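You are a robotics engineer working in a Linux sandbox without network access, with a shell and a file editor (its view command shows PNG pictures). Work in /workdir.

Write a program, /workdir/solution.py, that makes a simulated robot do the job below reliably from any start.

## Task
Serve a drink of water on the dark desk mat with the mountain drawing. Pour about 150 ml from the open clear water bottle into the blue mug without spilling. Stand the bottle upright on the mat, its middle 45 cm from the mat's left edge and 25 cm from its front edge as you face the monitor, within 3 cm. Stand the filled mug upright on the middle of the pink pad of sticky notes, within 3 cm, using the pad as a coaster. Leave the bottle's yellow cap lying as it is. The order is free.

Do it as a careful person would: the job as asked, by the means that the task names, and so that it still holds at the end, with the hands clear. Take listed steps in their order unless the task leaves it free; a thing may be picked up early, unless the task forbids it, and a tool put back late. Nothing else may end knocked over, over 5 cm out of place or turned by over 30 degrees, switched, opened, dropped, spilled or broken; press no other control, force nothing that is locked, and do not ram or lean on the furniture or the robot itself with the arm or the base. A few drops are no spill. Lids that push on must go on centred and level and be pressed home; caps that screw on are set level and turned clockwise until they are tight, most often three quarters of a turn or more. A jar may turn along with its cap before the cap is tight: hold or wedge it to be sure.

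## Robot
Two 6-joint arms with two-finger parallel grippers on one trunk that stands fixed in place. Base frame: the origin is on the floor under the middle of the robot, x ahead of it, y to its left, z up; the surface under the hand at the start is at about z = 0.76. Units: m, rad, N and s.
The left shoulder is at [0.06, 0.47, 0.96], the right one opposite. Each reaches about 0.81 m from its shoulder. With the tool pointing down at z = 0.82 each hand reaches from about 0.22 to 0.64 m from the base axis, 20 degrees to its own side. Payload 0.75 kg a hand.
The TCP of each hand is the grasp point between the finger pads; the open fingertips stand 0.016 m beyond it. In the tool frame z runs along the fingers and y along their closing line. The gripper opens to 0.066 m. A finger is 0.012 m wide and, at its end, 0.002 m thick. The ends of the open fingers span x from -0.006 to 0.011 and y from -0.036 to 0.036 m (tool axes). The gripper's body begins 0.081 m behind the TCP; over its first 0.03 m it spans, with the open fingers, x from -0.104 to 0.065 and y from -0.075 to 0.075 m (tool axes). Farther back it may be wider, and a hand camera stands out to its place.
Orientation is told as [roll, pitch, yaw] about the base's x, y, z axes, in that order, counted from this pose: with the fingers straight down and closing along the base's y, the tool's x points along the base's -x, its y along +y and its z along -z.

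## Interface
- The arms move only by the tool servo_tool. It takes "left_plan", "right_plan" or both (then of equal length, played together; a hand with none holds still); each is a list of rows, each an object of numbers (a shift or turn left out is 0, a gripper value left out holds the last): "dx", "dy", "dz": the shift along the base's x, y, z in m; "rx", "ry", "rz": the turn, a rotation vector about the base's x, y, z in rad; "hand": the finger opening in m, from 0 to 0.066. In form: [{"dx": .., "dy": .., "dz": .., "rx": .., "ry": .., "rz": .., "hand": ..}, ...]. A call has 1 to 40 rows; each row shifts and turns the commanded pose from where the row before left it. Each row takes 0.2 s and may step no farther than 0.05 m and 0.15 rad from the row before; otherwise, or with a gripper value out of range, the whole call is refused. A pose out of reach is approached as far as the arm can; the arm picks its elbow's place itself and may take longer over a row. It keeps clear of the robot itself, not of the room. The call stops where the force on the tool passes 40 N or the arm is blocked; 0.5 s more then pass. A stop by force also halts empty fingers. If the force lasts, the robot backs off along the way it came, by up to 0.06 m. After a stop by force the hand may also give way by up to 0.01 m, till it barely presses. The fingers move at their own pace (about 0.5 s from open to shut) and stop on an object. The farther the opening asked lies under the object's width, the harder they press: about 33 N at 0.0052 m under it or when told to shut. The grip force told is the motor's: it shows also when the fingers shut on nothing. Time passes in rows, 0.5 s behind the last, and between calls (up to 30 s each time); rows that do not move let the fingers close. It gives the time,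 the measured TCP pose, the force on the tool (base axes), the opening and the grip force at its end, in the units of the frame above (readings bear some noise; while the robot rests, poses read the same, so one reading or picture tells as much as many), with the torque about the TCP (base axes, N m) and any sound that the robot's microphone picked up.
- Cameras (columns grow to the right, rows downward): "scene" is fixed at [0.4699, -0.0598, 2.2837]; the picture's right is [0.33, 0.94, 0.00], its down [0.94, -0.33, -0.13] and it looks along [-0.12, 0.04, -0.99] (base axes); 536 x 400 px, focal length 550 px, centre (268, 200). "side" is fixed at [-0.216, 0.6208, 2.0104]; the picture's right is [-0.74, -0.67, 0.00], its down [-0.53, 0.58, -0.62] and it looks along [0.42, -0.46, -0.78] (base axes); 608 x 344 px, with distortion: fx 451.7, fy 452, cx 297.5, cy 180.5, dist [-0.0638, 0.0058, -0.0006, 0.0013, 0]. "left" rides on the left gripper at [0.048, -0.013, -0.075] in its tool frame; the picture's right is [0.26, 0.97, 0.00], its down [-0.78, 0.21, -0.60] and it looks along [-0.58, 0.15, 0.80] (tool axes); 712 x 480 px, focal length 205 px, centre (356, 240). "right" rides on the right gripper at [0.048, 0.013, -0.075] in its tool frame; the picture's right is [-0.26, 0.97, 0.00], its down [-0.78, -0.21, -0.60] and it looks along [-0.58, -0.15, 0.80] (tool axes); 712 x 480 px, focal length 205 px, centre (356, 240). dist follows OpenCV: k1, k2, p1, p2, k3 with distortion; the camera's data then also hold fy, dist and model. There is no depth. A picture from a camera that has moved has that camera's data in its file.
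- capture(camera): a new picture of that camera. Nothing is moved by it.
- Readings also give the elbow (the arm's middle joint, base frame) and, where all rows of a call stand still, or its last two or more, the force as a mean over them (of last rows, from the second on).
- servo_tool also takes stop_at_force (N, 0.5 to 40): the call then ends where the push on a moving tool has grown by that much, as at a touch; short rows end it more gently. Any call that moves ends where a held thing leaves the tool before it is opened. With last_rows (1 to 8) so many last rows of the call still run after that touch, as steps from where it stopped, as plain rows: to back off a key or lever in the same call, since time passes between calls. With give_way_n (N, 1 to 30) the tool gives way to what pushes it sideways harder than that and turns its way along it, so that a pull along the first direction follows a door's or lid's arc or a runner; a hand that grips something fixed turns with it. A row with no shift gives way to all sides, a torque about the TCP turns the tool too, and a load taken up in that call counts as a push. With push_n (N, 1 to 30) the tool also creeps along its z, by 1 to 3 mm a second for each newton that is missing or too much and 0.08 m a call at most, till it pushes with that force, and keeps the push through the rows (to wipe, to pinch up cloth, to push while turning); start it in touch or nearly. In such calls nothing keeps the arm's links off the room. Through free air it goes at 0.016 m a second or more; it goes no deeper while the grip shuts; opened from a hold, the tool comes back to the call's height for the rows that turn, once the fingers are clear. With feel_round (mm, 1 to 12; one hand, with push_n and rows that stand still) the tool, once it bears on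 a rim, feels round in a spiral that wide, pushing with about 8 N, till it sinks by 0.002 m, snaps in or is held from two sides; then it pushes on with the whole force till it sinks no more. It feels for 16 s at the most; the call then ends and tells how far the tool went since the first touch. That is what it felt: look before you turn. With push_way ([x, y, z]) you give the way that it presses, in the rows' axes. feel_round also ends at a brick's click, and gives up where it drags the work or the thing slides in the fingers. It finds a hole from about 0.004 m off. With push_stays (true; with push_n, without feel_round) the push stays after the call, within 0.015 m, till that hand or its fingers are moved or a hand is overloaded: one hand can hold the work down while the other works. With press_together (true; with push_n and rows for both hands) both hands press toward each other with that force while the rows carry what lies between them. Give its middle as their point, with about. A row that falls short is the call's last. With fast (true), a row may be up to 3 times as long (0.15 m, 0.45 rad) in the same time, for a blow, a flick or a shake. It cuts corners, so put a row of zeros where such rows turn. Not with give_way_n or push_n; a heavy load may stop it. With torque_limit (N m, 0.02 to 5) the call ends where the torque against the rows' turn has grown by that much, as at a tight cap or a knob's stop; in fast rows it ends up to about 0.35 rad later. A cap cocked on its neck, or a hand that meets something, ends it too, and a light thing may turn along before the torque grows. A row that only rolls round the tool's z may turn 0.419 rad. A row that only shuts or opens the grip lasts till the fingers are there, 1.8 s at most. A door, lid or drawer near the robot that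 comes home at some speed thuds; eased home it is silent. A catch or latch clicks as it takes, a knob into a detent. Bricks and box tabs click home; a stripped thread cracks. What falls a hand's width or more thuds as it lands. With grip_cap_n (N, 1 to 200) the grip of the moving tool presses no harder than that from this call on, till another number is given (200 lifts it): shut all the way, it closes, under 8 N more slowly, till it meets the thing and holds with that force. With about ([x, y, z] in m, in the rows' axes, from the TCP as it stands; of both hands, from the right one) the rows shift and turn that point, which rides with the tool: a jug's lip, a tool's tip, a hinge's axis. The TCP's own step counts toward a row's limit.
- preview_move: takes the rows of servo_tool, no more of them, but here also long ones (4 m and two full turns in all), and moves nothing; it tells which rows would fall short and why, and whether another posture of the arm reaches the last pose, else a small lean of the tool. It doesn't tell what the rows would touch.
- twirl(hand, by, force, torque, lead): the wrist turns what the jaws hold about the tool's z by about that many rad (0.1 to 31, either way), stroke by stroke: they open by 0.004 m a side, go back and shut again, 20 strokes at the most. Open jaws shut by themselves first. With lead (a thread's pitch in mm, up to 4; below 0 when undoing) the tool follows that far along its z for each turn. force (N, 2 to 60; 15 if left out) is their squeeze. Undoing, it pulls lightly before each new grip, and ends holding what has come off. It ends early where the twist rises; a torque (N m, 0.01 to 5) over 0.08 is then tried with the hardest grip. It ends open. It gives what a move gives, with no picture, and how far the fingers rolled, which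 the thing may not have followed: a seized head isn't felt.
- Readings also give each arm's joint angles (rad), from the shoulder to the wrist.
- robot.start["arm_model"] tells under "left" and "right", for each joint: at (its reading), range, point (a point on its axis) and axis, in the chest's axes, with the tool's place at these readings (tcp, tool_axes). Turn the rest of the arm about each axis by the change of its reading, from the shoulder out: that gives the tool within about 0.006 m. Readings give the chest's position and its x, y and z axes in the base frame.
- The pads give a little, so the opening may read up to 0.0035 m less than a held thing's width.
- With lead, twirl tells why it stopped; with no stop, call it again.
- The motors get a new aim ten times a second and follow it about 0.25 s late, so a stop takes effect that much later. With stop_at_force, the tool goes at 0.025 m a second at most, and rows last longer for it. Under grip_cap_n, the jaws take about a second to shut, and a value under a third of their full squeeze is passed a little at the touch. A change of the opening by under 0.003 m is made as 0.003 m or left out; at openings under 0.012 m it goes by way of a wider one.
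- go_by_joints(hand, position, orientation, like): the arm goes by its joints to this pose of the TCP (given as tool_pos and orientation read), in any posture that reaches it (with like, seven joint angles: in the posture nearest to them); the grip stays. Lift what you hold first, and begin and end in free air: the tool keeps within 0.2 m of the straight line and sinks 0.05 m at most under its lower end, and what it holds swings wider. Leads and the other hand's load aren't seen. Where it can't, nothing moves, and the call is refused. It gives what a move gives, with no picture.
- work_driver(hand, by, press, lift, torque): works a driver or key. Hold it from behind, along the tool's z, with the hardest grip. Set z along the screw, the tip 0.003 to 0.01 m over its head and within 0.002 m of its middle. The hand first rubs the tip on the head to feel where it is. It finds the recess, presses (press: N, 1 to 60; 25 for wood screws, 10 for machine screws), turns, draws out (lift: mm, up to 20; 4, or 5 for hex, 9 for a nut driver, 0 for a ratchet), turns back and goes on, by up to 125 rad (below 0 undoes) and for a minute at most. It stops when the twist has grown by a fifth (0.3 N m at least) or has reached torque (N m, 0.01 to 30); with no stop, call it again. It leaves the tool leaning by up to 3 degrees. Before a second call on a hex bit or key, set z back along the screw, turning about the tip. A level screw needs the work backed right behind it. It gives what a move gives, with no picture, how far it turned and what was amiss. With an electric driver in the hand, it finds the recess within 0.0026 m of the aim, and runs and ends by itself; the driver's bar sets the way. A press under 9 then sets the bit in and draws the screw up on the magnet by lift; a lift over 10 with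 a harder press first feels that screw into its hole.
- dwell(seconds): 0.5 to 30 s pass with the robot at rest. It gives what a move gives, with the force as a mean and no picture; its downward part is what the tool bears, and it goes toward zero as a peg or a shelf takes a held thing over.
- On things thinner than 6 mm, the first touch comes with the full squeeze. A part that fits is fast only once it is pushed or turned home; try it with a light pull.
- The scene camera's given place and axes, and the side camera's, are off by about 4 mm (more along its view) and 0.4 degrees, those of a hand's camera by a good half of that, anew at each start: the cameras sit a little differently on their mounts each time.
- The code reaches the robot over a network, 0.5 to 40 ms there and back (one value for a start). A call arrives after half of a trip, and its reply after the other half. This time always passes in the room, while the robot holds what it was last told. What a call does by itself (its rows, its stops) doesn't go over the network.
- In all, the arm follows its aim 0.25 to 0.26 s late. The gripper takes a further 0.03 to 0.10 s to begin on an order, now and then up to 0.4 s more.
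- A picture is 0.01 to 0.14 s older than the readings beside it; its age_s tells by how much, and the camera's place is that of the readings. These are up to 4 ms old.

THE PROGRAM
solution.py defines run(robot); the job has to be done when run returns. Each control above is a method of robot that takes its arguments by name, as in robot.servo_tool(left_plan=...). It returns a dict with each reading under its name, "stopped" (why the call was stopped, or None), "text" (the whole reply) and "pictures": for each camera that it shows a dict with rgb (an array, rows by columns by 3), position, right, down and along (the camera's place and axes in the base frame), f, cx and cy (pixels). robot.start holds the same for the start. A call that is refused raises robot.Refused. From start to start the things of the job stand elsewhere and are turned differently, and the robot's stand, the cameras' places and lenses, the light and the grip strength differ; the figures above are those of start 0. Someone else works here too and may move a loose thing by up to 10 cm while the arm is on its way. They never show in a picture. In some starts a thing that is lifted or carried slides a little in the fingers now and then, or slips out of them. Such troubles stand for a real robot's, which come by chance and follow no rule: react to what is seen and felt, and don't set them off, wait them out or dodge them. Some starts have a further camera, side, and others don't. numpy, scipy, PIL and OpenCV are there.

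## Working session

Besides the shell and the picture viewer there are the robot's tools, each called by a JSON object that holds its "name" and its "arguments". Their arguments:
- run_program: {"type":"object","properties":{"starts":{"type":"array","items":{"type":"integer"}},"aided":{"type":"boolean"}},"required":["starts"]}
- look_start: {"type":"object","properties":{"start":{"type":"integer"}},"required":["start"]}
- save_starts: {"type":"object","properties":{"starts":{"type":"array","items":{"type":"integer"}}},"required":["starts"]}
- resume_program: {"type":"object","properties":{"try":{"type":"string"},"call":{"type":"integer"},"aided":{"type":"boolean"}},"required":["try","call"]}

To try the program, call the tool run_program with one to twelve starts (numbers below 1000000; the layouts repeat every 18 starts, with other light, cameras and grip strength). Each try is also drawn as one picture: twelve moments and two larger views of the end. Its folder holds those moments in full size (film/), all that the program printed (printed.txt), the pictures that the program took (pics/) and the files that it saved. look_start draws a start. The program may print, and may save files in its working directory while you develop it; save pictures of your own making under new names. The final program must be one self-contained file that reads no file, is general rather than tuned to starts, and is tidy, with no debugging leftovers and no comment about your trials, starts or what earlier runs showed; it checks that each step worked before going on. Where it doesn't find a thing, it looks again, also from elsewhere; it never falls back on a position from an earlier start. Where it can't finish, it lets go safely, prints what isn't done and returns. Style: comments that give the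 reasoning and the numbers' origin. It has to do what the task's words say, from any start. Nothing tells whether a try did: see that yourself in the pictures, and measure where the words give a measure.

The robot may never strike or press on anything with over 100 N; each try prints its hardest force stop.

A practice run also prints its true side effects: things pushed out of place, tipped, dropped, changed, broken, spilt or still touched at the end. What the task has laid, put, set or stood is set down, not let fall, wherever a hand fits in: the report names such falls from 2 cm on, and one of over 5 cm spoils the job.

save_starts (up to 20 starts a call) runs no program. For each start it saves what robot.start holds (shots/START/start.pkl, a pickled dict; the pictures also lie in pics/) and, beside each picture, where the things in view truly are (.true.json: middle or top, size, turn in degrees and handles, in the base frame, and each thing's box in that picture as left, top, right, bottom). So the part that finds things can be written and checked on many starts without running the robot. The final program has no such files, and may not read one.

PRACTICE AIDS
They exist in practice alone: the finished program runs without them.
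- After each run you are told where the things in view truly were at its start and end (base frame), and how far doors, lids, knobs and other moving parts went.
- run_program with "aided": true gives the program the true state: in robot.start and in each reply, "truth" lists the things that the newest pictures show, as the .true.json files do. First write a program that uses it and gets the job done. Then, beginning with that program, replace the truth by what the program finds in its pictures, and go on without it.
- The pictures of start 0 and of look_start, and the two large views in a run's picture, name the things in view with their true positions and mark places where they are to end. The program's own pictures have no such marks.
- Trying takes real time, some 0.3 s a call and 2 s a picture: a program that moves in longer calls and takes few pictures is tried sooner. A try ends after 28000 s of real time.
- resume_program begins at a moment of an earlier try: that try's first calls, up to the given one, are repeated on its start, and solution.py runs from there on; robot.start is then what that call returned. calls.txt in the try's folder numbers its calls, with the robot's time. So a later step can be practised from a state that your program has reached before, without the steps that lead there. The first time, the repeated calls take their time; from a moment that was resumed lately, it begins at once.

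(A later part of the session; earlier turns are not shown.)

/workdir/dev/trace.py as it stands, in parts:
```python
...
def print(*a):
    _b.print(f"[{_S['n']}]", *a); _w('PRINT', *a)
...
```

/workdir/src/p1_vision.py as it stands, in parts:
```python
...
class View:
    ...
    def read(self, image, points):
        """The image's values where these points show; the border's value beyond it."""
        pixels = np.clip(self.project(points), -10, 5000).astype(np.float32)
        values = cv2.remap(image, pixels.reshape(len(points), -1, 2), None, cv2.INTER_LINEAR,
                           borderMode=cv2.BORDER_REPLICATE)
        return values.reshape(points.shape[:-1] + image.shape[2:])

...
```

```bash
cd /workdir; sed -n 1,345p src/p3_job.py
```

```text
# ---------------------------------------------------------------------------------------------
# An arm
# ---------------------------------------------------------------------------------------------
class Setback(Exception):
    """Something is not as planned. The job goes on from a fresh look at the desk."""


class Blocked(Setback):
    """A move has ended at the force limit, or makes no headway."""


class DeadEnd(Setback):
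    """With the hands at rest, no next step is to be found."""


# Paces, in m for each row of 0.2 s. A turn counts as the way of a point at LEVER from its axis.
BRISK, STEADY, GENTLE = 0.03, 0.014, 0.008
LEVER = 0.25

# Friction lets each joint trail its command by about this angle, in the way that it last moved.
SLACK = np.array([0.002, 0.016, 0.007, 0.005, 0.005, 0.005])

# What the opening reads on the 64 mm bottle, which gives, and on the mug's 5 mm wall.
HELD_WIDTH = {"bottle": (0.048, 0.064), "mug": (0.002, 0.009)}

# Resting places: beside the mat, out of the overhead camera's way and higher than the bottle.
REST = {("left", BENT_DOWN): stance_of((0.24, 0.55, 1.06), deg(-30), deg(90)),
        ("right", BENT_DOWN): stance_of((0.24, -0.55, 1.06), deg(10), deg(90)),
        ("right", BENT_UP): stance_of((0.37, -0.61, 1.06), deg(-24), deg(2))}


class Arm:
    """One arm with its camera. Its true pose is that of the joints as read plus offsets, which
    each look at the mat renews; they change less from pose to pose than the tool's error does."""

    def __init__(self, robot, hand):
        self.robot, self.hand = robot, hand
        self.offsets, self.slack, self.lead = np.zeros(6), SLACK, np.zeros(6)
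        self.grip = None
        self.note(robot.start)
        self.camera = self.in_tool_frame(robot.start["pictures"][hand])
        self.first_joints = self.joints

    def note(self, reply):
        self.reply = reply
        self.width = reply[self.hand + "_gripper_width"]
        self.wrist = BENT_DOWN if reply[self.hand + "_joint angles"][5] > 0 else BENT_UP
        axes = Rotation.from_euler("xyz", reply[self.hand + "_orientation"]).as_matrix() @ TOOL_DOWN
        self.joints = joints_of(self.hand, self.wrist, np.array(reply[self.hand + "_tool_pos"]), axes)
        if self.grip is not None:
            low, high = HELD_WIDTH[self.grip.name]
            if not low < self.width < high:
                name, self.grip = self.grip.name, None
                raise Setback(f"the {name} is not in the {self.hand} hand")
        if why := reply["stopped"]:
            self.lead = np.zeros(6)  # a stop resets the command to where the arm is
            raise (Blocked if "force" in why else Setback)(why)

    @property
    def pose(self):
        return pose_from_joints(self.hand, self.joints + self.offsets)

    @property
    def stance(self):
        pos, axes = self.pose
        azimuth, roll, pitch = Rotation.from_matrix(axes @ TOOL_AHEAD.T).as_euler("ZXY")
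        return stance_of(pos, azimuth, pitch, -roll)

    @property
    def load(self):
        """The foot and axis of what the hand holds."""
        return self.grip.thing(self.pose)

    @property
    def resting(self):
        return np.linalg.norm(self.pose[0] - REST[self.hand, self.wrist][:3]) < 0.04

    def picture(self):
        return self.robot.capture(camera=self.hand)["pictures"][self.hand]

    def in_tool_frame(self, picture):
        view, (pos, axes) = View(picture), pose_from_joints(self.hand, self.joints)
        return view.placed(axes.T @ (view.pos - pos), axes.T @ view.axes)

    def find_camera(self):
        """Correct the camera's place on the hand, from two pictures of the open fingers."""
        error = mount_error([self.camera, self.in_tool_frame(self.picture())])
        self.camera = self.camera.moved(error, np.eye(3))

    def mounted(self, view, joints):
        pos, axes = pose_from_joints(self.hand, joints + self.offsets)
        return view.placed(pos + axes @ self.camera.pos, axes @ self.camera.axes)

    def view(self):
        return self.mounted(View(self.picture()), self.joints)

    def correct(self, pose, joints):
        """Note that the hand truly had this pose when its joints read so."""
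        self.offsets = wrap(joints_of(self.hand, self.wrist, *pose) - joints)

    def locate(self, mat, view, joints):
        """The view, located on the mat if enough of that shows. The readings are up to 8 degrees
        off; once corrected, they drift by less than 3."""
        view = self.mounted(view, joints)
        for span in (3, 8) if self.offsets.any() else (8,):
            located = mat.locate(view, span)
            if located is not None:
                axes = located.axes @ self.camera.axes.T
                self.correct((located.pos - axes @ self.camera.pos, axes), joints)
                return located
        return view

    def look(self, mat):
        return self.locate(mat, View(self.picture()), self.joints)

    def send(self, rows):
        for first in range(0, len(rows), 40):
            self.note(self.robot.servo_tool(**{self.hand + "_plan": rows[first:first + 40]}))

    def set_opening(self, opening):
        if abs(self.width - opening) > 0.003:
            self.send([{"hand": opening}])

    def follow(self, pos, axes):
        """Play a row for each pose. The command leads each joint by its slack; the lead builds
        up over the first few millimetres, so that a tiny correction does not overshoot."""
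        way = joints_of(self.hand, self.wrist, pos, axes) - self.offsets
        way = np.unwrap(np.vstack([self.joints, way]), axis=0)
        leads = [self.lead]
        for step in np.diff(way, axis=0):
            leads.append(np.clip(leads[-1] + 3 * step, -self.slack, self.slack))
        pos, axes = pose_from_joints(self.hand, way + leads)
        rows = []
        for shift, rotation in zip(np.diff(pos, axis=0), map(turn_between, axes, axes[1:])):
            parts = 1 + int(max(np.linalg.norm(shift) / 0.048, np.linalg.norm(rotation) / 0.145))
            values = (np.r_[shift, rotation] / parts).tolist()
            rows += [dict(zip(("dx", "dy", "dz", "rx", "ry", "rz"), values))] * parts
        self.lead = leads[-1]
        self.send(rows)
        return way[-1] - way[0], wrap(self.joints - way[0]), leads[-1] - leads[0]

    def learn_slack(self, asked, moved, added):
        """After a short move in free air: a joint that has moved is at the end of its slack,
        and where it turned back, it misses its aim by twice the error of that slack."""
        went = (np.abs(moved) > 0.001) & (moved * asked > 0)
        turned_back = went & (np.abs(added) > self.slack)
        self.slack = np.clip(self.slack + turned_back * 0.4 * (asked - moved) * np.sign(asked), 0.4 * SLACK, 1.6 * SLACK)
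        self.lead = np.where(went, np.sign(asked) * self.slack, np.clip(self.lead, -0.7 * self.slack, 0.7 * self.slack))

    def move(self, stances, pace):
        """From where the hand is, through these stances. With the arm stretched out, friction
        alone may read as 40 N, so only a second stop is taken for an obstacle."""
        stances = np.atleast_2d(stances)
        try:
            self.glide(stances, pace)
        except Blocked:
            away = np.c_[stances[:, :3] - self.stance[:3], LEVER * wrap(stances - self.stance)[:, 3:]]
            self.glide(stances[np.linalg.norm(away, axis=1).argmin():], min(pace, STEADY))

    def glide(self, stances, pace):
        """Cut the way through these stances into rows of an even pace, and play them."""
        pos, axes = (np.concatenate([now[None], then])
                     for now, then in zip(self.pose, pose_of(stances)))
        turns = Rotation.from_matrix(axes)
        steps = np.maximum(np.linalg.norm(np.diff(pos, axis=0), axis=1),
                           LEVER * (turns[1:] * turns[:-1].inv()).magnitude())
        along = np.r_[0, np.cumsum(steps + 1e-9)]
        at = np.linspace(0, along[-1], 2 + int(along[-1] / pace))[1:]
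        outcome = self.follow(np.stack([np.interp(at, along, part) for part in pos.T], -1),
                              Slerp(along, turns)(at).as_matrix())
        if along[-1] < 0.02:  # over a longer way the arm's sag changes too
            self.learn_slack(*outcome)

    def settle(self, stance, pace):
        """Move there and make up what the soft joints leave over: to 3 mm and a degree."""
        pos, axes = pose_of(stance)
        for _ in range(4):
            before = np.linalg.norm(self.pose[0] - pos)
            self.move(stance, pace)
            off = np.linalg.norm(self.pose[0] - pos)
            if off < 0.003 and np.linalg.norm(turn_between(axes, self.pose[1])) < deg(1):
                return
            if off > max(0.012, 0.6 * before):
                raise Blocked(f"the {self.hand} hand does not get to its place")

    def change_posture(self, wrist):
        """Bend the wrist the other way; only for an empty hand at its resting place."""
        pos, axes = pose_of(REST[self.hand, wrist])
        like = list(self.reply[self.hand + "_joint angles"][:4]) + [0.0, float(wrist), 0.0]
        orientation = Rotation.from_matrix(axes @ TOOL_DOWN.T).as_euler("xyz")
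        self.note(self.robot.go_by_joints(hand=self.hand, position=pos.tolist(),
                                          orientation=orientation.tolist(), like=like))
        if self.wrist != wrist:
            raise Setback(f"the {self.hand} wrist has not changed its posture")

    def take(self, name, thing):
        """Shut the fingers on a thing that stands there; the opening tells if they have it."""
        self.send([{"hand": 0.0}])
        self.grip = Grip.seen(name, thing, self.pose)
        self.note(self.reply)

    def lower_and_release(self, floor):
        """Lower the load until it stands at about this height. Friction hides the touch from
        the force reading, so it is told by the hand staying behind its command."""
        stalls = 0
        for _ in range(14):
            pos, axes = self.pose
            with suppress(Blocked):
                self.follow((pos - 0.004 * UP)[None], axes[None])
            stalls = stalls + 1 if pos[2] - self.pose[0][2] < 0.0015 else 0
            if stalls >= (2 if self.load[0][2] < floor + 0.005 else 4):
                break
        name, self.grip = self.grip.name, None
        self.set_opening(MUG_OPENING if name == "mug" else WIDE_OPEN)


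# ---------------------------------------------------------------------------------------------
# The job
# ---------------------------------------------------------------------------------------------
MOVED = 0.015    # a thing that shows this far from its place has been moved; fits are good to 5 mm
ENOUGH_ML = 138  # below this the drink is topped up
ROUNDS = 18      # the longest plan takes four; the rest are for setbacks
LEG = 0.13       # a load is looked at after this much way

# Least qualities: each is about two thirds of the least that the thing scores in full view.
FINDERS = {"pad": (find_pad, 0.45), "cap": (find_cap, 0.6), "mug": (find_mug, 0.42),
           "bottle": (find_bottle, 0.11)}
CLOSE_FITS = {"mug": (fit_mug, 0.45), "bottle": (fit_bottle, 0.9)}
RIM_SEEN = 0.3


class Job:
    def __init__(self, robot):
        self.robot = robot
        self.arms = {hand: Arm(robot, hand) for hand in SHOULDER}
        self.left, self.right = self.arms["left"], self.arms["right"]
        self.desk = self.mat = None
        self.height_error = 0.0
        self.poured, self.mug_carried = 0.0, False
        self.tilt = 0.0
        self.dry_tilt = FIRST_TILT  # a tilt at which the bottle is known not to run yet
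        self.mouth_error = np.zeros(3)  # where the left hand sees its mouth, less where it should be

    # Seeing ----------------------------------------------------------------------------------
    def overhead(self):
        view = View(self.robot.capture(camera="scene")["pictures"]["scene"])
        return view.moved(self.height_error * UP, np.eye(3))

    def map_desk(self):
        """Clear the overhead camera's view, find the mat and locate both hands on it."""
        for arm in self.arms.values():
            arm.move(REST[arm.hand, BENT_DOWN], BRISK)
            arm.set_opening(WIDE_OPEN)
        view = self.overhead()
        found = find_mat(view) or find_mat(View(self.robot.start["pictures"]["scene"]))
        if found is None:
            raise Setback("the desk mat is not to be seen")
        middle, yaw, self.height_error = found
        self.mat = MatMap(view.moved(self.height_error * UP, np.eye(3)), middle)
        # The robot faces the monitor, so the mat's front edge is at -x and its left at +y.
        goal = (middle + (BOTTLE_FROM_FRONT - MAT_HALF[0]) * heading(yaw)
                + (MAT_HALF[1] - BOTTLE_FROM_LEFT) * heading(yaw + np.pi / 2))
        self.desk = Desk(middle, goal)
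        for arm in self.arms.values():
            arm.find_camera()
            arm.locate(self.mat, arm.camera, arm.first_joints)
            if not arm.offsets.any():
                arm.look(self.mat)

    def spot(self, view, name):
        """Where a thing stands, if it shows clearly anywhere on the mat."""
        finder, limit = FINDERS[name]
        # The search ends where the shelf begins, since there are pink and yellow things on it.
        centre, half = self.desk.middle - [0.035, 0, 0], MAT_HALF + [0, 0.03]
        foot, quality = finder(view, centre, half)
        if quality < limit or np.any(np.abs(foot - centre)[:2] > half):
            return None
        if name != "mug":
            return foot
        foot, quality = fit_rim(view, foot)
        if self.desk.footing(foot)[2] > MAT_Z:
            foot, quality = fit_rim(view, find_mug(view, foot, 0.03, PAD_H)[0])
        return foot if quality > RIM_SEEN else None

    def views_from_elsewhere(self):
        """The overhead view, then as many more as are asked for, from the hands above the mat."""
        yield self.overhead()
        yield self.overhead()
        for arm, side in ((self.left, 1), (self.right, -1)):
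            self.take_posture(arm, BENT_DOWN)
            for out in (0.25, 0.05):
                y = np.clip(self.desk.middle[1] + side * out, *sorted([-0.05 * side, 0.4 * side]))
                arm.move(stance_of((0.3, y, 1.08), deg(-20 * side), deg(90)), BRISK)
                yield arm.look(self.mat)
            arm.move(REST[arm.hand, BENT_DOWN], BRISK)

    def survey(self):
        """Find everything anew, with both hands at rest."""
        desk, missing = self.desk, ["pad", "mug", "bottle"]
        for count, view in enumerate(self.views_from_elsewhere()):
            if count == 0:
                desk.cap = self.spot(view, "cap")
            for name in list(missing):
                if (foot := self.spot(view, name)) is not None:
                    setattr(desk, name, foot)
                    missing.remove(name)
                    if name == "mug":
                        desk.handle = find_handle(view, foot)
            # The mug hides a pad that it stands on.
            if "pad" in missing and "mug" not in missing and desk.footing(desk.mug)[2] > MAT_Z:
                missing.remove("pad")
            if not missing:
                break
        for arm in self.arms.values():
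            self.park(arm)
        if missing:
            raise DeadEnd(f"no upright {' or '.join(missing)} is to be seen")

    def keep_track(self):
        """Note what has been moved since; a thing that an arm hides is taken to have stayed."""
        view = self.overhead()
        held = [arm.grip.name for arm in self.arms.values() if arm.grip is not None]
        for name in FINDERS:
            foot, known = None if name in held else self.spot(view, name), getattr(self.desk, name)
            if foot is not None and (known is None or level_distance(foot, known) > MOVED):
                print(f"The {name} now stands at {foot[:2].round(3)}.")
                setattr(self.desk, name, foot)
                if name == "mug":
                    self.desk.handle = find_handle(view, foot)

    def confirm_mug(self, view, expected):
        """Measure the mug in a hand's view; it has to stand where the plan has it."""
        found, _ = find_mug(view, expected, 0.03, expected[2] - MAT_Z)
        foot, quality = max((fit_rim(view, start) for start in (found, self.desk.mug)),
                            key=itemgetter(1))
        if quality < RIM_SEEN or level_distance(foot, expected) > MOVED:
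            raise Setback("the mug is not where it was")
        self.desk.mug = foot

    def sight_bottle(self, spread):
        """The bottle's pose in the right hand's view, within about spread of its known place."""
        known = self.desk.bottle
        bottle, quality = fit_bottle(self.right.view(), (known, UP), spread)
```

```bash
cd /workdir; sed -n 346,700p src/p3_job.py
```

```text
        if quality < CLOSE_FITS["bottle"][1] or np.linalg.norm(bottle[0] - known) > MOVED + spread:
            raise Setback("the bottle is not where it was")
        return bottle

    def check_load(self, arm):
        """See how the load sits in the fingers now: it sags there, and it may have slid."""
        name = arm.grip.name
        view = arm.look(self.mat) if arm.wrist == BENT_DOWN else arm.view()
        (fit, limit), (foot, axis) = CLOSE_FITS[name], arm.load
        thing, quality = max((fit(view, (foot - slid * axis, axis), 0.004)
                              for slid in (0.0, 0.013, 0.028)), key=itemgetter(1))
        if quality > limit:
            arm.grip = Grip.seen(name, thing, arm.pose)

    # Getting about ---------------------------------------------------------------------------
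    def route(self, arm, goal):
        """A way round the things and the other arm. A load stays level, at its height."""
        other = self.left if arm is self.right else self.right
        others = arm_balls(other.hand, other.joints + other.offsets, other.width)
        ends = np.array([arm.stance, goal])
        straight = bearing(ends[:, :3] - SHOULDER[arm.hand])
        ends[:, 3] = straight + wrap(ends[:, 3] - straight)
        spread = (0.04, 0.04, 0.05, 0.15, 0.1, 0) if arm.grip is None else (0.05, 0.05, 0, 0.2, 0, 0)
        room_at = lambda stances: self.desk.room(arm.hand, arm.wrist, stances, arm.width, arm.grip, others=others)
        return plan_route(room_at, ends[0], ends[1], spread)

    def way_to(self, arm, goal):
        way = self.route(arm, goal)
        if way is None:
            raise Setback(f"there is no way for the {arm.hand} hand")
        return way

    def travel(self, arm, goal):
        """Bring the empty hand there. A long way has a halt 15 cm before its end, to look at
        what lies ahead."""
        way = self.way_to(arm, goal)
        to_go = np.linalg.norm(way[:, :3] - goal[:3], axis=1)
        if to_go[0] > 0.22:
            arm.move(way[1:np.argmax(to_go < 0.15)], BRISK)
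            self.keep_track()
            if arm.wrist == BENT_DOWN:
                arm.look(self.mat)
            way = self.way_to(arm, goal)
        arm.move(way[1:], BRISK)

    def carry(self, arm, foot, azimuth, even_loose=False):
        """Bring the load over this foot, with halts to look at it and at what lies ahead."""
        for _ in range(10):
            if arm.grip.loose and not even_loose:
                raise Setback(f"the {arm.grip.name} has slid in the fingers")
            here = np.r_[arm.load[0][:2], foot[2] + CARRY_HEIGHT]
            if abs(arm.load[0][2] - here[2]) > 0.008:  # it may even touch the mat
                arm.move(arm.grip.stance(here, arm.stance[3]), GENTLE)
            way = self.way_to(arm, arm.grip.stance(foot + CARRY_HEIGHT * UP, azimuth))
            legs = 1 + int(np.linalg.norm(np.diff(way[:, :3], axis=0), axis=1).sum() / LEG)
            arm.move(way[1:1 + len(way) // legs], STEADY)
            self.keep_track()
            self.check_load(arm)
            if legs == 1:
                return
        raise Setback(f"the {arm.hand} hand does not get to the end of its way")

    def withdraw(self, arm):
        """Take the empty fingers off what they were at. They leave the bottle upward, where it
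        narrows: a finger that is drawn back along its side rolls it out of place."""
        stance = arm.stance
        if arm.wrist == BENT_UP and level_distance(stance[:3], self.desk.bottle) < 0.06:
            arm.set_opening(WIDE_OPEN)
            above = np.r_[stance[:2], max(stance[2], MAT_Z + GRIP_HEIGHT + OFF_BOTTLE), stance[3:]]
            arm.move(above, GENTLE)
            arm.move(shifted(above, -OFF_BOTTLE * heading(stance[3])), STEADY)
        elif arm.wrist == BENT_DOWN and stance[2] < MAT_Z + 0.15:
            arm.set_opening(max(arm.width, MUG_OPENING))
            arm.move(np.r_[stance[:2], MAT_Z + 0.17, stance[3:]], STEADY)

    def park(self, arm):
        if not arm.resting:
            self.withdraw(arm)
            rest = REST[arm.hand, arm.wrist]
            way = self.route(arm, rest)
            if way is None:  # straight up first; at the resting height nothing stands in the way
                arm.move(np.r_[arm.stance[:2], rest[2], arm.stance[3:]], GENTLE)
            arm.move(rest if way is None else way[1:], BRISK)

    def take_posture(self, arm, wrist):
        if arm.wrist != wrist:
            self.park(arm)
            arm.change_posture(wrist)

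    def clear_hands(self):
        """Stand a load on the nearest free place, and bring both hands to rest."""
        if not (self.left.resting and self.right.resting):
            self.keep_track()
        for arm in (self.right, self.left):
            if arm.grip is not None:
                self.put_aside(arm)
            self.park(arm)

    # Picking up and setting down -------------------------------------------------------------
    def lift(self, arm):
        arm.move(shifted(arm.stance, CARRY_HEIGHT * UP), GENTLE)
        self.check_load(arm)

    def set_down(self, arm, foot, azimuth):
        """Stand the load on this foot, from just above it, and take the hand off it."""
        with suppress(Blocked):  # a load that has slid since the last look stands already
            arm.settle(arm.grip.stance(foot + 0.009 * UP, azimuth), GENTLE)
        setattr(self.desk, arm.grip.name, foot)
        arm.lower_and_release(foot[2])
        self.withdraw(arm)

    def setting_azimuth(self, arm, foot):
        """An azimuth at which the load can be stood here and the hand taken off, or None."""
        if arm.grip.name == "bottle":
            return plan_bottle_azimuth(self.desk, foot, arm.grip)
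        azimuths, _, room = mug_room(self.desk, arm.hand, arm.grip, foot)
        twist = wrap(azimuths - arm.stance[3])
        room = np.minimum(room, handle_room(self.desk, foot, self.desk.handle + twist))
        best = best_of(room, 0.004 * np.abs(twist))
        return best and azimuths[best[0]]

    def put_aside(self, arm):
        self.check_load(arm)
        spots = list(self.desk.free_spots(arm.grip.name, arm.load[0]))
        if arm.grip.name == "bottle" and not arm.grip.loose:
            spots.insert(0, self.desk.goal)
        for foot in spots:
            azimuth = self.setting_azimuth(arm, foot)
            if azimuth is None:
                continue
            if self.route(arm, arm.grip.stance(foot + CARRY_HEIGHT * UP, azimuth)) is not None:
                self.carry(arm, foot, azimuth, even_loose=True)
                return self.set_down(arm, foot, azimuth)
        self.set_down(arm, self.desk.footing(arm.load[0]), arm.stance[3])

    def carry_mug(self, plan):
        desk, arm = self.desk, self.arms[plan.hand]
        start, to_pad = desk.mug, level_distance(plan.target, desk.pad) < PLACED
        over = lambda height: plan.grip.stance(desk.mug + height * UP, plan.taking)
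        self.take_posture(arm, BENT_DOWN)
        arm.set_opening(MUG_OPENING)
        self.travel(arm, over(0.09))
        for height in (0.035, 0.0):  # at 35 mm the fingertips are level with the rim
            self.confirm_mug(arm.look(self.mat), start)
            arm.settle(over(height), STEADY)
        arm.take("mug", (desk.mug, UP))
        self.lift(arm)

        self.keep_track()
        foot = pad_target(desk, plan.handle) if to_pad else plan.target
        self.carry(arm, foot, plan.setting)
        desk.handle = plan.handle
        if to_pad and level_distance(foot, desk.pad) > MOVED:
            raise Setback("the pad is not where it was")
        self.set_down(arm, foot, plan.setting)
        self.mug_carried = True

    def take_bottle(self):
        desk, arm = self.desk, self.right
        start, azimuth = desk.bottle, plan_bottle_azimuth(desk, desk.bottle)
        if azimuth is None:
            raise Setback("there is no room to take the bottle")
        self.take_posture(arm, BENT_UP)
        arm.set_opening(WIDE_OPEN)
        self.travel(arm, bottle_approach(BOTTLE_GRIP, start, azimuth, 0.14))
        self.keep_track()
        if level_distance(desk.bottle, start) > MOVED:
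            raise Setback("the bottle has been moved")
        self.line_up_with_bottle(azimuth)
        arm.take("bottle", self.reach_round_bottle(azimuth))
        self.lift(arm)

    def line_up_with_bottle(self, azimuth):
        """Bring the fingertips to either side of the bottle, just short of touching it. From the
        side, the mat's waves are too easily mistaken for each other, so here it is the bottle
        that tells where the hand is, and how it leans."""
        arm, foot = self.right, self.desk.bottle
        for step, back in enumerate((0.075, 0.048, 0.035, 0.034, 0.033, 0.032, 0.031)):
            seen, axis = self.sight_bottle(0.012 if step == 0 else 0.004)
            (pos, axes), upright = arm.pose, turn(np.cross(axis, UP))
            arm.correct((foot + upright @ (pos - seen), upright @ axes), arm.joints)
            stance = bottle_approach(BOTTLE_GRIP, foot, azimuth, back)
            aside = (arm.pose[0] - stance[:3]) @ heading(azimuth + np.pi / 2)
            if step > 2 and abs(aside) < 0.001:  # what the jaws have to spare on each side
                return
            arm.move(stance, STEADY if step == 0 else GENTLE)

    def reach_round_bottle(self, azimuth):
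        """Slide the fingers in, and return the bottle's pose. A finger that brushes the bottle
        rolls it on or makes it lean; aiming at its foot follows it and lets it stand up."""
        desk, arm = self.desk, self.right
        for back in (0.021, 0.010, 0.0, 0.0, 0.0, 0.0):
            arm.move(bottle_approach(BOTTLE_GRIP, desk.bottle, azimuth, back), GENTLE)
            foot, axis = self.sight_bottle(0.004)
            upright = axis[2] > np.cos(deg(1.5))  # the tilt is measured to half a degree
            desk.bottle = foot + LABEL_Z * (axis - UP) if upright else foot
            to_go = (BOTTLE_GRIP.stance(desk.bottle, azimuth)[:3] - arm.pose[0]) @ heading(azimuth)
            if upright and to_go < 0.004:
                break
        return foot, axis

    def stand_bottle(self):
        desk, arm = self.desk, self.right
        self.keep_track()
        azimuth = self.setting_azimuth(arm, desk.goal)
        if azimuth is None:
            raise Setback("the bottle's place is not free")
        self.carry(arm, desk.goal, azimuth)
        self.set_down(arm, desk.goal, azimuth)

    # Pouring ---------------------------------------------------------------------------------
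    def watch(self):
        """Look into the mug with the left hand. Corrects where the bottle's mouth is, and returns
        the millilitres, or None while no water line shows."""
        view, (bottle, axis) = self.left.view(), self.right.load
        foot, quality = fit_rim(view, self.desk.mug)
        if quality < RIM_SEEN or level_distance(foot, self.desk.mug) > 0.004:
            raise Setback("the mug is not where it was")  # the resting hand sees it to 1 mm
        if axis[2] < np.cos(deg(50)):
            expected = bottle + self.mouth_error
            (seen, _), quality = fit_ring(view, (expected, axis), 0.006, 0.0)
            if quality > 0.2:  # half of the correction each time averages the noise out
                self.mouth_error += (seen - expected) / 2
        return water_in_mug(view, foot)

    def tilt_to(self, tilt, azimuth, pace=STEADY):
        tilts = np.linspace(self.tilt, tilt, 2 + int(abs(tilt - self.tilt) / deg(4)))[1:]
        self.tilt, arm = tilt, self.right
        arm.move(pouring_way(self.desk, arm.grip, azimuth, tilts, self.mouth_error), pace)

    def meter_out(self, azimuth):
        """Tilt in small steps until the drink is in the mug. Each degree lets out up to 20 ml,
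        over several seconds, so the tilt is only raised while the flow is less than would bring
        the rest in 4 s."""
        levels = []
        while self.tilt < LAST_TILT:
            ml, now = self.watch(), self.right.reply["t"]
            if ml is not None:
                levels.append((now, ml))
                (then, before), self.poured = levels[-3:][0], ml
                rate = (ml - before) / (now - then) if now > then else 15.0
                # The next look is 0.8 s away; stop at the one that is nearer to the mark.
                if ml + 0.4 * max(rate, 0) >= DRINK_ML:
                    return
                step = deg(0.7) * (rate < np.clip((DRINK_ML - ml) / 4, 4, 15))
            elif levels:  # the line has been lost: wait for it, but never tilt on blindly
                step = 0.0
                if now > levels[-1][0] + 3:
                    return
            elif self.tilt < deg(92):
                step = deg(1.5) if self.tilt < deg(76) else deg(1)
            else:  # a level bottle has given all but 150 ml, seen or not
                raise Setback("no water shows in the mug")
            self.tilt_to(self.tilt + step, azimuth)

    def pour(self, azimuth):
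        """From upright to upright. The bottle has its last look before the hand nears the mug."""
        self.tilt, self.mouth_error = 0.0, np.zeros(3)
        try:
            self.tilt_to(deg(45), azimuth)
            self.check_load(self.right)
            if self.right.grip.loose:
                raise Setback("the bottle has slid in the fingers")
            self.tilt_to(FIRST_TILT, azimuth)
            self.watch()
            self.tilt_to(self.dry_tilt, azimuth)
            self.meter_out(azimuth)
            self.dry_tilt = max(self.tilt - deg(4), FIRST_TILT)
        finally:
            if self.right.grip is not None:
                self.tilt_to(self.tilt - deg(14), azimuth, BRISK)  # cuts the stream off
                self.tilt_to(0.0, azimuth)
        self.check_load(self.right)

    def serve(self, azimuth, watching):
        desk, arm, start = self.desk, self.right, self.desk.mug
        self.left.set_opening(WIDE_OPEN)
        self.travel(self.left, watching)
        self.confirm_mug(self.left.look(self.mat), start)
        self.take_bottle()
        self.keep_track()
        self.confirm_mug(self.left.look(self.mat), start)
        beside, _ = arm.grip.thing(pose_of(pouring_stance(arm.grip, desk.mug, azimuth, np.zeros(()))))
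        self.carry(arm, np.r_[beside[:2], desk.mug[2]], azimuth)
        self.confirm_mug(self.left.look(self.mat), start)
        for _ in range(3):
            self.pour(azimuth)
            self.poured = self.watch() or self.poured
            print(f"The mug holds {self.poured:.0f} ml.")
            if self.poured >= ENOUGH_ML:
                break
        self.stand_bottle()

    # The order of things ---------------------------------------------------------------------
    def undone(self):
        """What is left to do, by the last survey."""
        desk = self.desk or Desk(None, None)
        placed = lambda foot, aim: foot is not None and aim is not None and level_distance(foot, aim) < PLACED
        return [what for what, done in (("pour the drink", self.poured >= ENOUGH_ML),
                                        ("stand the bottle on its place", placed(desk.bottle, desk.goal)),
                                        ("stand the mug on the pad", placed(desk.mug, desk.pad))) if not done]

    def next_step(self):
        desk = self.desk
        if self.poured < ENOUGH_ML:
            # Once the mug has been carried to a place for pouring, any fair plan there will do.
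            pour = plan_pour(desk)
            carry = None if pour and self.mug_carried else plan_before_pour(desk)
            if pour and carry is None:
                return self.serve(*pour[:2])
        elif level_distance(desk.bottle, desk.goal) > PLACED and plan_bottle_azimuth(desk, desk.goal) is not None:
            self.take_bottle()
            return self.stand_bottle()
        else:
            carry = plan_mug_to_pad(desk)
        if carry is None:
            raise DeadEnd("there is no room for the next step")
        self.carry_mug(carry)

    def run(self):
        dead_ends = 0
        for rounds_left in reversed(range(ROUNDS)):
            try:
                if self.desk is None:
                    self.map_desk()
                self.clear_hands()
                self.survey()
                if not self.undone():
                    return print("Done: the drink is served.")
                if rounds_left > 1:  # the last rounds only clear the hands
                    self.next_step()
            except (Setback, self.robot.Refused) as setback:
                print(f"Setback: {setback}.")
                dead_ends += isinstance(setback, DeadEnd)
                if dead_ends == 3:
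                    break
        print("Not done:", "; ".join(self.undone()) or "the final check")


def run(robot):
    Job(robot).run()
```

```bash
cd /workdir; cp -r src /tmp/src_v9; awk 'length>100 {print FILENAME":"FNR": ("length") "$0}' src/*.py; python3 -m pyflakes --version; cat build.sh; cat dev/ed.py; cat src/*.py > /tmp/all.py; python3 - <<'E'
import ast,re
s=open('/tmp/all.py').read()
t=ast.parse(s)
names=set()
for n in ast.walk(t):
    if isinstance(n,(ast.FunctionDef,ast.ClassDef)): names.add(n.name)
for n in t.body:
    if isinstance(n,ast.Assign):
        for m in ast.walk(n.targets[0]):
            if isinstance(m,ast.Name): names.add(m.id)
for n in sorted(names):
    c=len(re.findall(r'\b'+n+r'\b',s))
    if c<=2: print(n,c,end='; ')
E
```

```text
src/p1_vision.py:197: (101)         inner, outer = (laid_out(outline(MAT_HALF, s, 60), tries[:, :3], z) for s in (0.002, -0.002))
src/p1_vision.py:358: (101)     rim = ring_mean(red, MUG_R - 0.004, MUG_R - 0.001) - ring_mean(red, MUG_R + 0.002, MUG_R + 0.005)
src/p1_vision.py:425: (104)     return foot + radius * (np.cos(angle) * np.cross(side, axis) + np.sin(angle) * side) + height * axis
src/p1_vision.py:462: (101)             on_thing(view, bottle, around, BOTTLE_R, [[LABEL_LOW + inset], [LABEL_TOP - inset / 2]]),
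src/p1_vision.py:526: (106)     in_sight = level_distance(view.on_level(view.project(wall), foot[2] + MUG_H), foot) < MUG_BORE - 0.001
src/p2_plan.py:30: (104)     return np.stack(np.broadcast_arrays(*np.moveaxis(np.asarray(pos), -1, 0), azimuth, pitch, roll), -1)
src/p2_plan.py:59: (102)     return SHOULDER[hand] + UPPER_ARM * (about(2, joints[..., 0]) @ about(1, -joints[..., 1]))[..., 0]
src/p2_plan.py:74: (101)     return np.minimum(np.minimum(joints - low, high - joints).min(-1), np.abs(joints[..., 4]) - 0.15)
src/p2_plan.py:99: (102)     return np.concatenate([balls, balls[..., -1:, :] * (1 - share) + elbow[..., None, :] * share], -2)
src/p2_plan.py:198: (107)                  ((x + 0.105, y - 0.415, 0), (9, y - 0.205, 0.815)), ((-9, -0.62, 0), (0.18, 0.62, 0.833))]
src/p2_plan.py:200: (108)         beyond = [np.stack([level_distance(centres, foot) - radius, centres[..., 2] - foot[2] - height], -1)
src/p2_plan.py:255: (111)     return shifted(grip.stance(foot, azimuth), np.maximum(back - 0.07, 0) * 0.7 * UP - back * heading(azimuth))
src/p2_plan.py:309: (102)     if plan_bottle_azimuth(desk, desk.bottle) is None or plan_bottle_azimuth(desk, desk.goal) is None:
src/p2_plan.py:312: (101)     stances = pouring_stance(BOTTLE_GRIP, desk.mug, azimuths[:, None], np.linspace(0, LAST_TILT, 12))
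src/p2_plan.py:319: (103)         watches = watching_stance(desk.mug, azimuths[pour[0]] + np.pi / 2 + aside, distance[..., None])
src/p2_plan.py:363: (101)             taking_room[np.abs(wrap(bearing(stances[:, :3] - desk.mug) - desk.handle)) < deg(55)] = 0
src/p2_plan.py:368: (115)             best = best_of(room, 0.004 * np.abs(twist) + 0.002 * (taking_off[:, None] + setting_off) + 0.03 * lean)
src/p2_plan.py:371: (112)                 plans.append(Carry(hand, grip, taking[i], setting[j], target, desk.handle + twist[i, j], merit))
src/p2_plan.py:388: (107)         second = first and plan_carry(replace(desk, mug=spot, handle=first.handle), desk.footing(desk.pad))
src/p2_plan.py:414: (104)     for target, cost in [(desk.footing(desk.pad), 0.0)] + [(spot, 0.008) for spot in relay_spots(desk)]:
src/p2_plan.py:432: (103)     ways = lambda bends: blend @ (straight + np.pad(bends.reshape(-1, 2, 6), ((0, 0), (1, 1), (0, 0))))
src/p2_plan.py:438: (115)         return -steps.sum(1) - np.sum(steps * (lack[:, 1:] ** 2 + lack[:, :-1] ** 2), 1) * 5 - 2 * lack.max(1) ** 2
src/p3_job.py:51: (102)         self.joints = joints_of(self.hand, self.wrist, np.array(reply[self.hand + "_tool_pos"]), axes)
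src/p3_job.py:149: (121)         self.slack = np.clip(self.slack + turned_back * 0.4 * (asked - moved) * np.sign(asked), 0.4 * SLACK, 1.6 * SLACK)
src/p3_job.py:150: (120)         self.lead = np.where(went, np.sign(asked) * self.slack, np.clip(self.lead, -0.7 * self.slack, 0.7 * self.slack))
src/p3_job.py:159: (102)             away = np.c_[stances[:, :3] - self.stance[:3], LEVER * wrap(stances - self.stance)[:, 3:]]
src/p3_job.py:244: (101)         self.mouth_error = np.zeros(3)  # where the left hand sees its mouth, less where it should be
src/p3_job.py:368: (101)         spread = (0.04, 0.04, 0.05, 0.15, 0.1, 0) if arm.grip is None else (0.05, 0.05, 0, 0.2, 0, 0)
src/p3_job.py:369: (114)         room_at = lambda stances: self.desk.room(arm.hand, arm.wrist, stances, arm.width, arm.grip, others=others)
src/p3_job.py:628: (102)         beside, _ = arm.grip.thing(pose_of(pouring_stance(arm.grip, desk.mug, azimuth, np.zeros(()))))
src/p3_job.py:643: (110)         placed = lambda foot, aim: foot is not None and aim is not None and level_distance(foot, aim) < PLACED
src/p3_job.py:645: (106)                                         ("stand the bottle on its place", placed(desk.bottle, desk.goal)),
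src/p3_job.py:646: (110)                                         ("stand the mug on the pad", placed(desk.mug, desk.pad))) if not done]
src/p3_job.py:656: (114)         elif level_distance(desk.bottle, desk.goal) > PLACED and plan_bottle_azimuth(desk, desk.goal) is not None:
#!/bin/sh
# build.sh [clean]
cd /workdir
cat src/p1_vision.py src/p2_plan.py src/p3_job.py > dev/lib.py
if [ "$1" = clean ]; then cp dev/lib.py solution.py; else cat dev/lib.py dev/trace.py > solution.py; fi
python -c "import ast,sys; ast.parse(open('solution.py').read())" && wc -l solution.py
def sub(path, old, new):
    path='/workdir/'+path; s=open(path).read(); assert s.count(old)==1,(path,old[:60],s.count(old)); open(path,'w').write(s.replace(old,new))
J='src/p3_job.py'; P='src/p2_plan.py'; V='src/p1_vision.py'; T='dev/trace.py'
Arm 2; BOTTLE_FROM_FRONT 2; BOTTLE_FROM_LEFT 2; Carry 2; HANDLE_OUT 2; HELD_WIDTH 2; Job 2; LABEL_TOP 2; LEG 2; MOUTH_R 2; MUG_GRIPS 2; MatMap 2; ROUNDS 2; carry_mug 2; change_posture 2; clear_hands 2; find_bottle 2; find_camera 2; find_cap 2; find_pad 2; fit_mug 2; gap_between 2; joint_margin 2; learn_slack 2; line_up_with_bottle 2; lower_and_release 2; map_desk 2; matches 2; meter_out 2; misfit 2; mount_error 2; next_step 2; pad_target 2; plan_before_pour 2; plan_mug_to_pad 2; plan_route 2; pouring_way 2; put_aside 2; reach_round_bottle 2; rough_turn 2; serve 2; views_from_elsewhere 2; watching_stance 2; water_in_mug 2; 
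python3.13: No module named pyflakes
```

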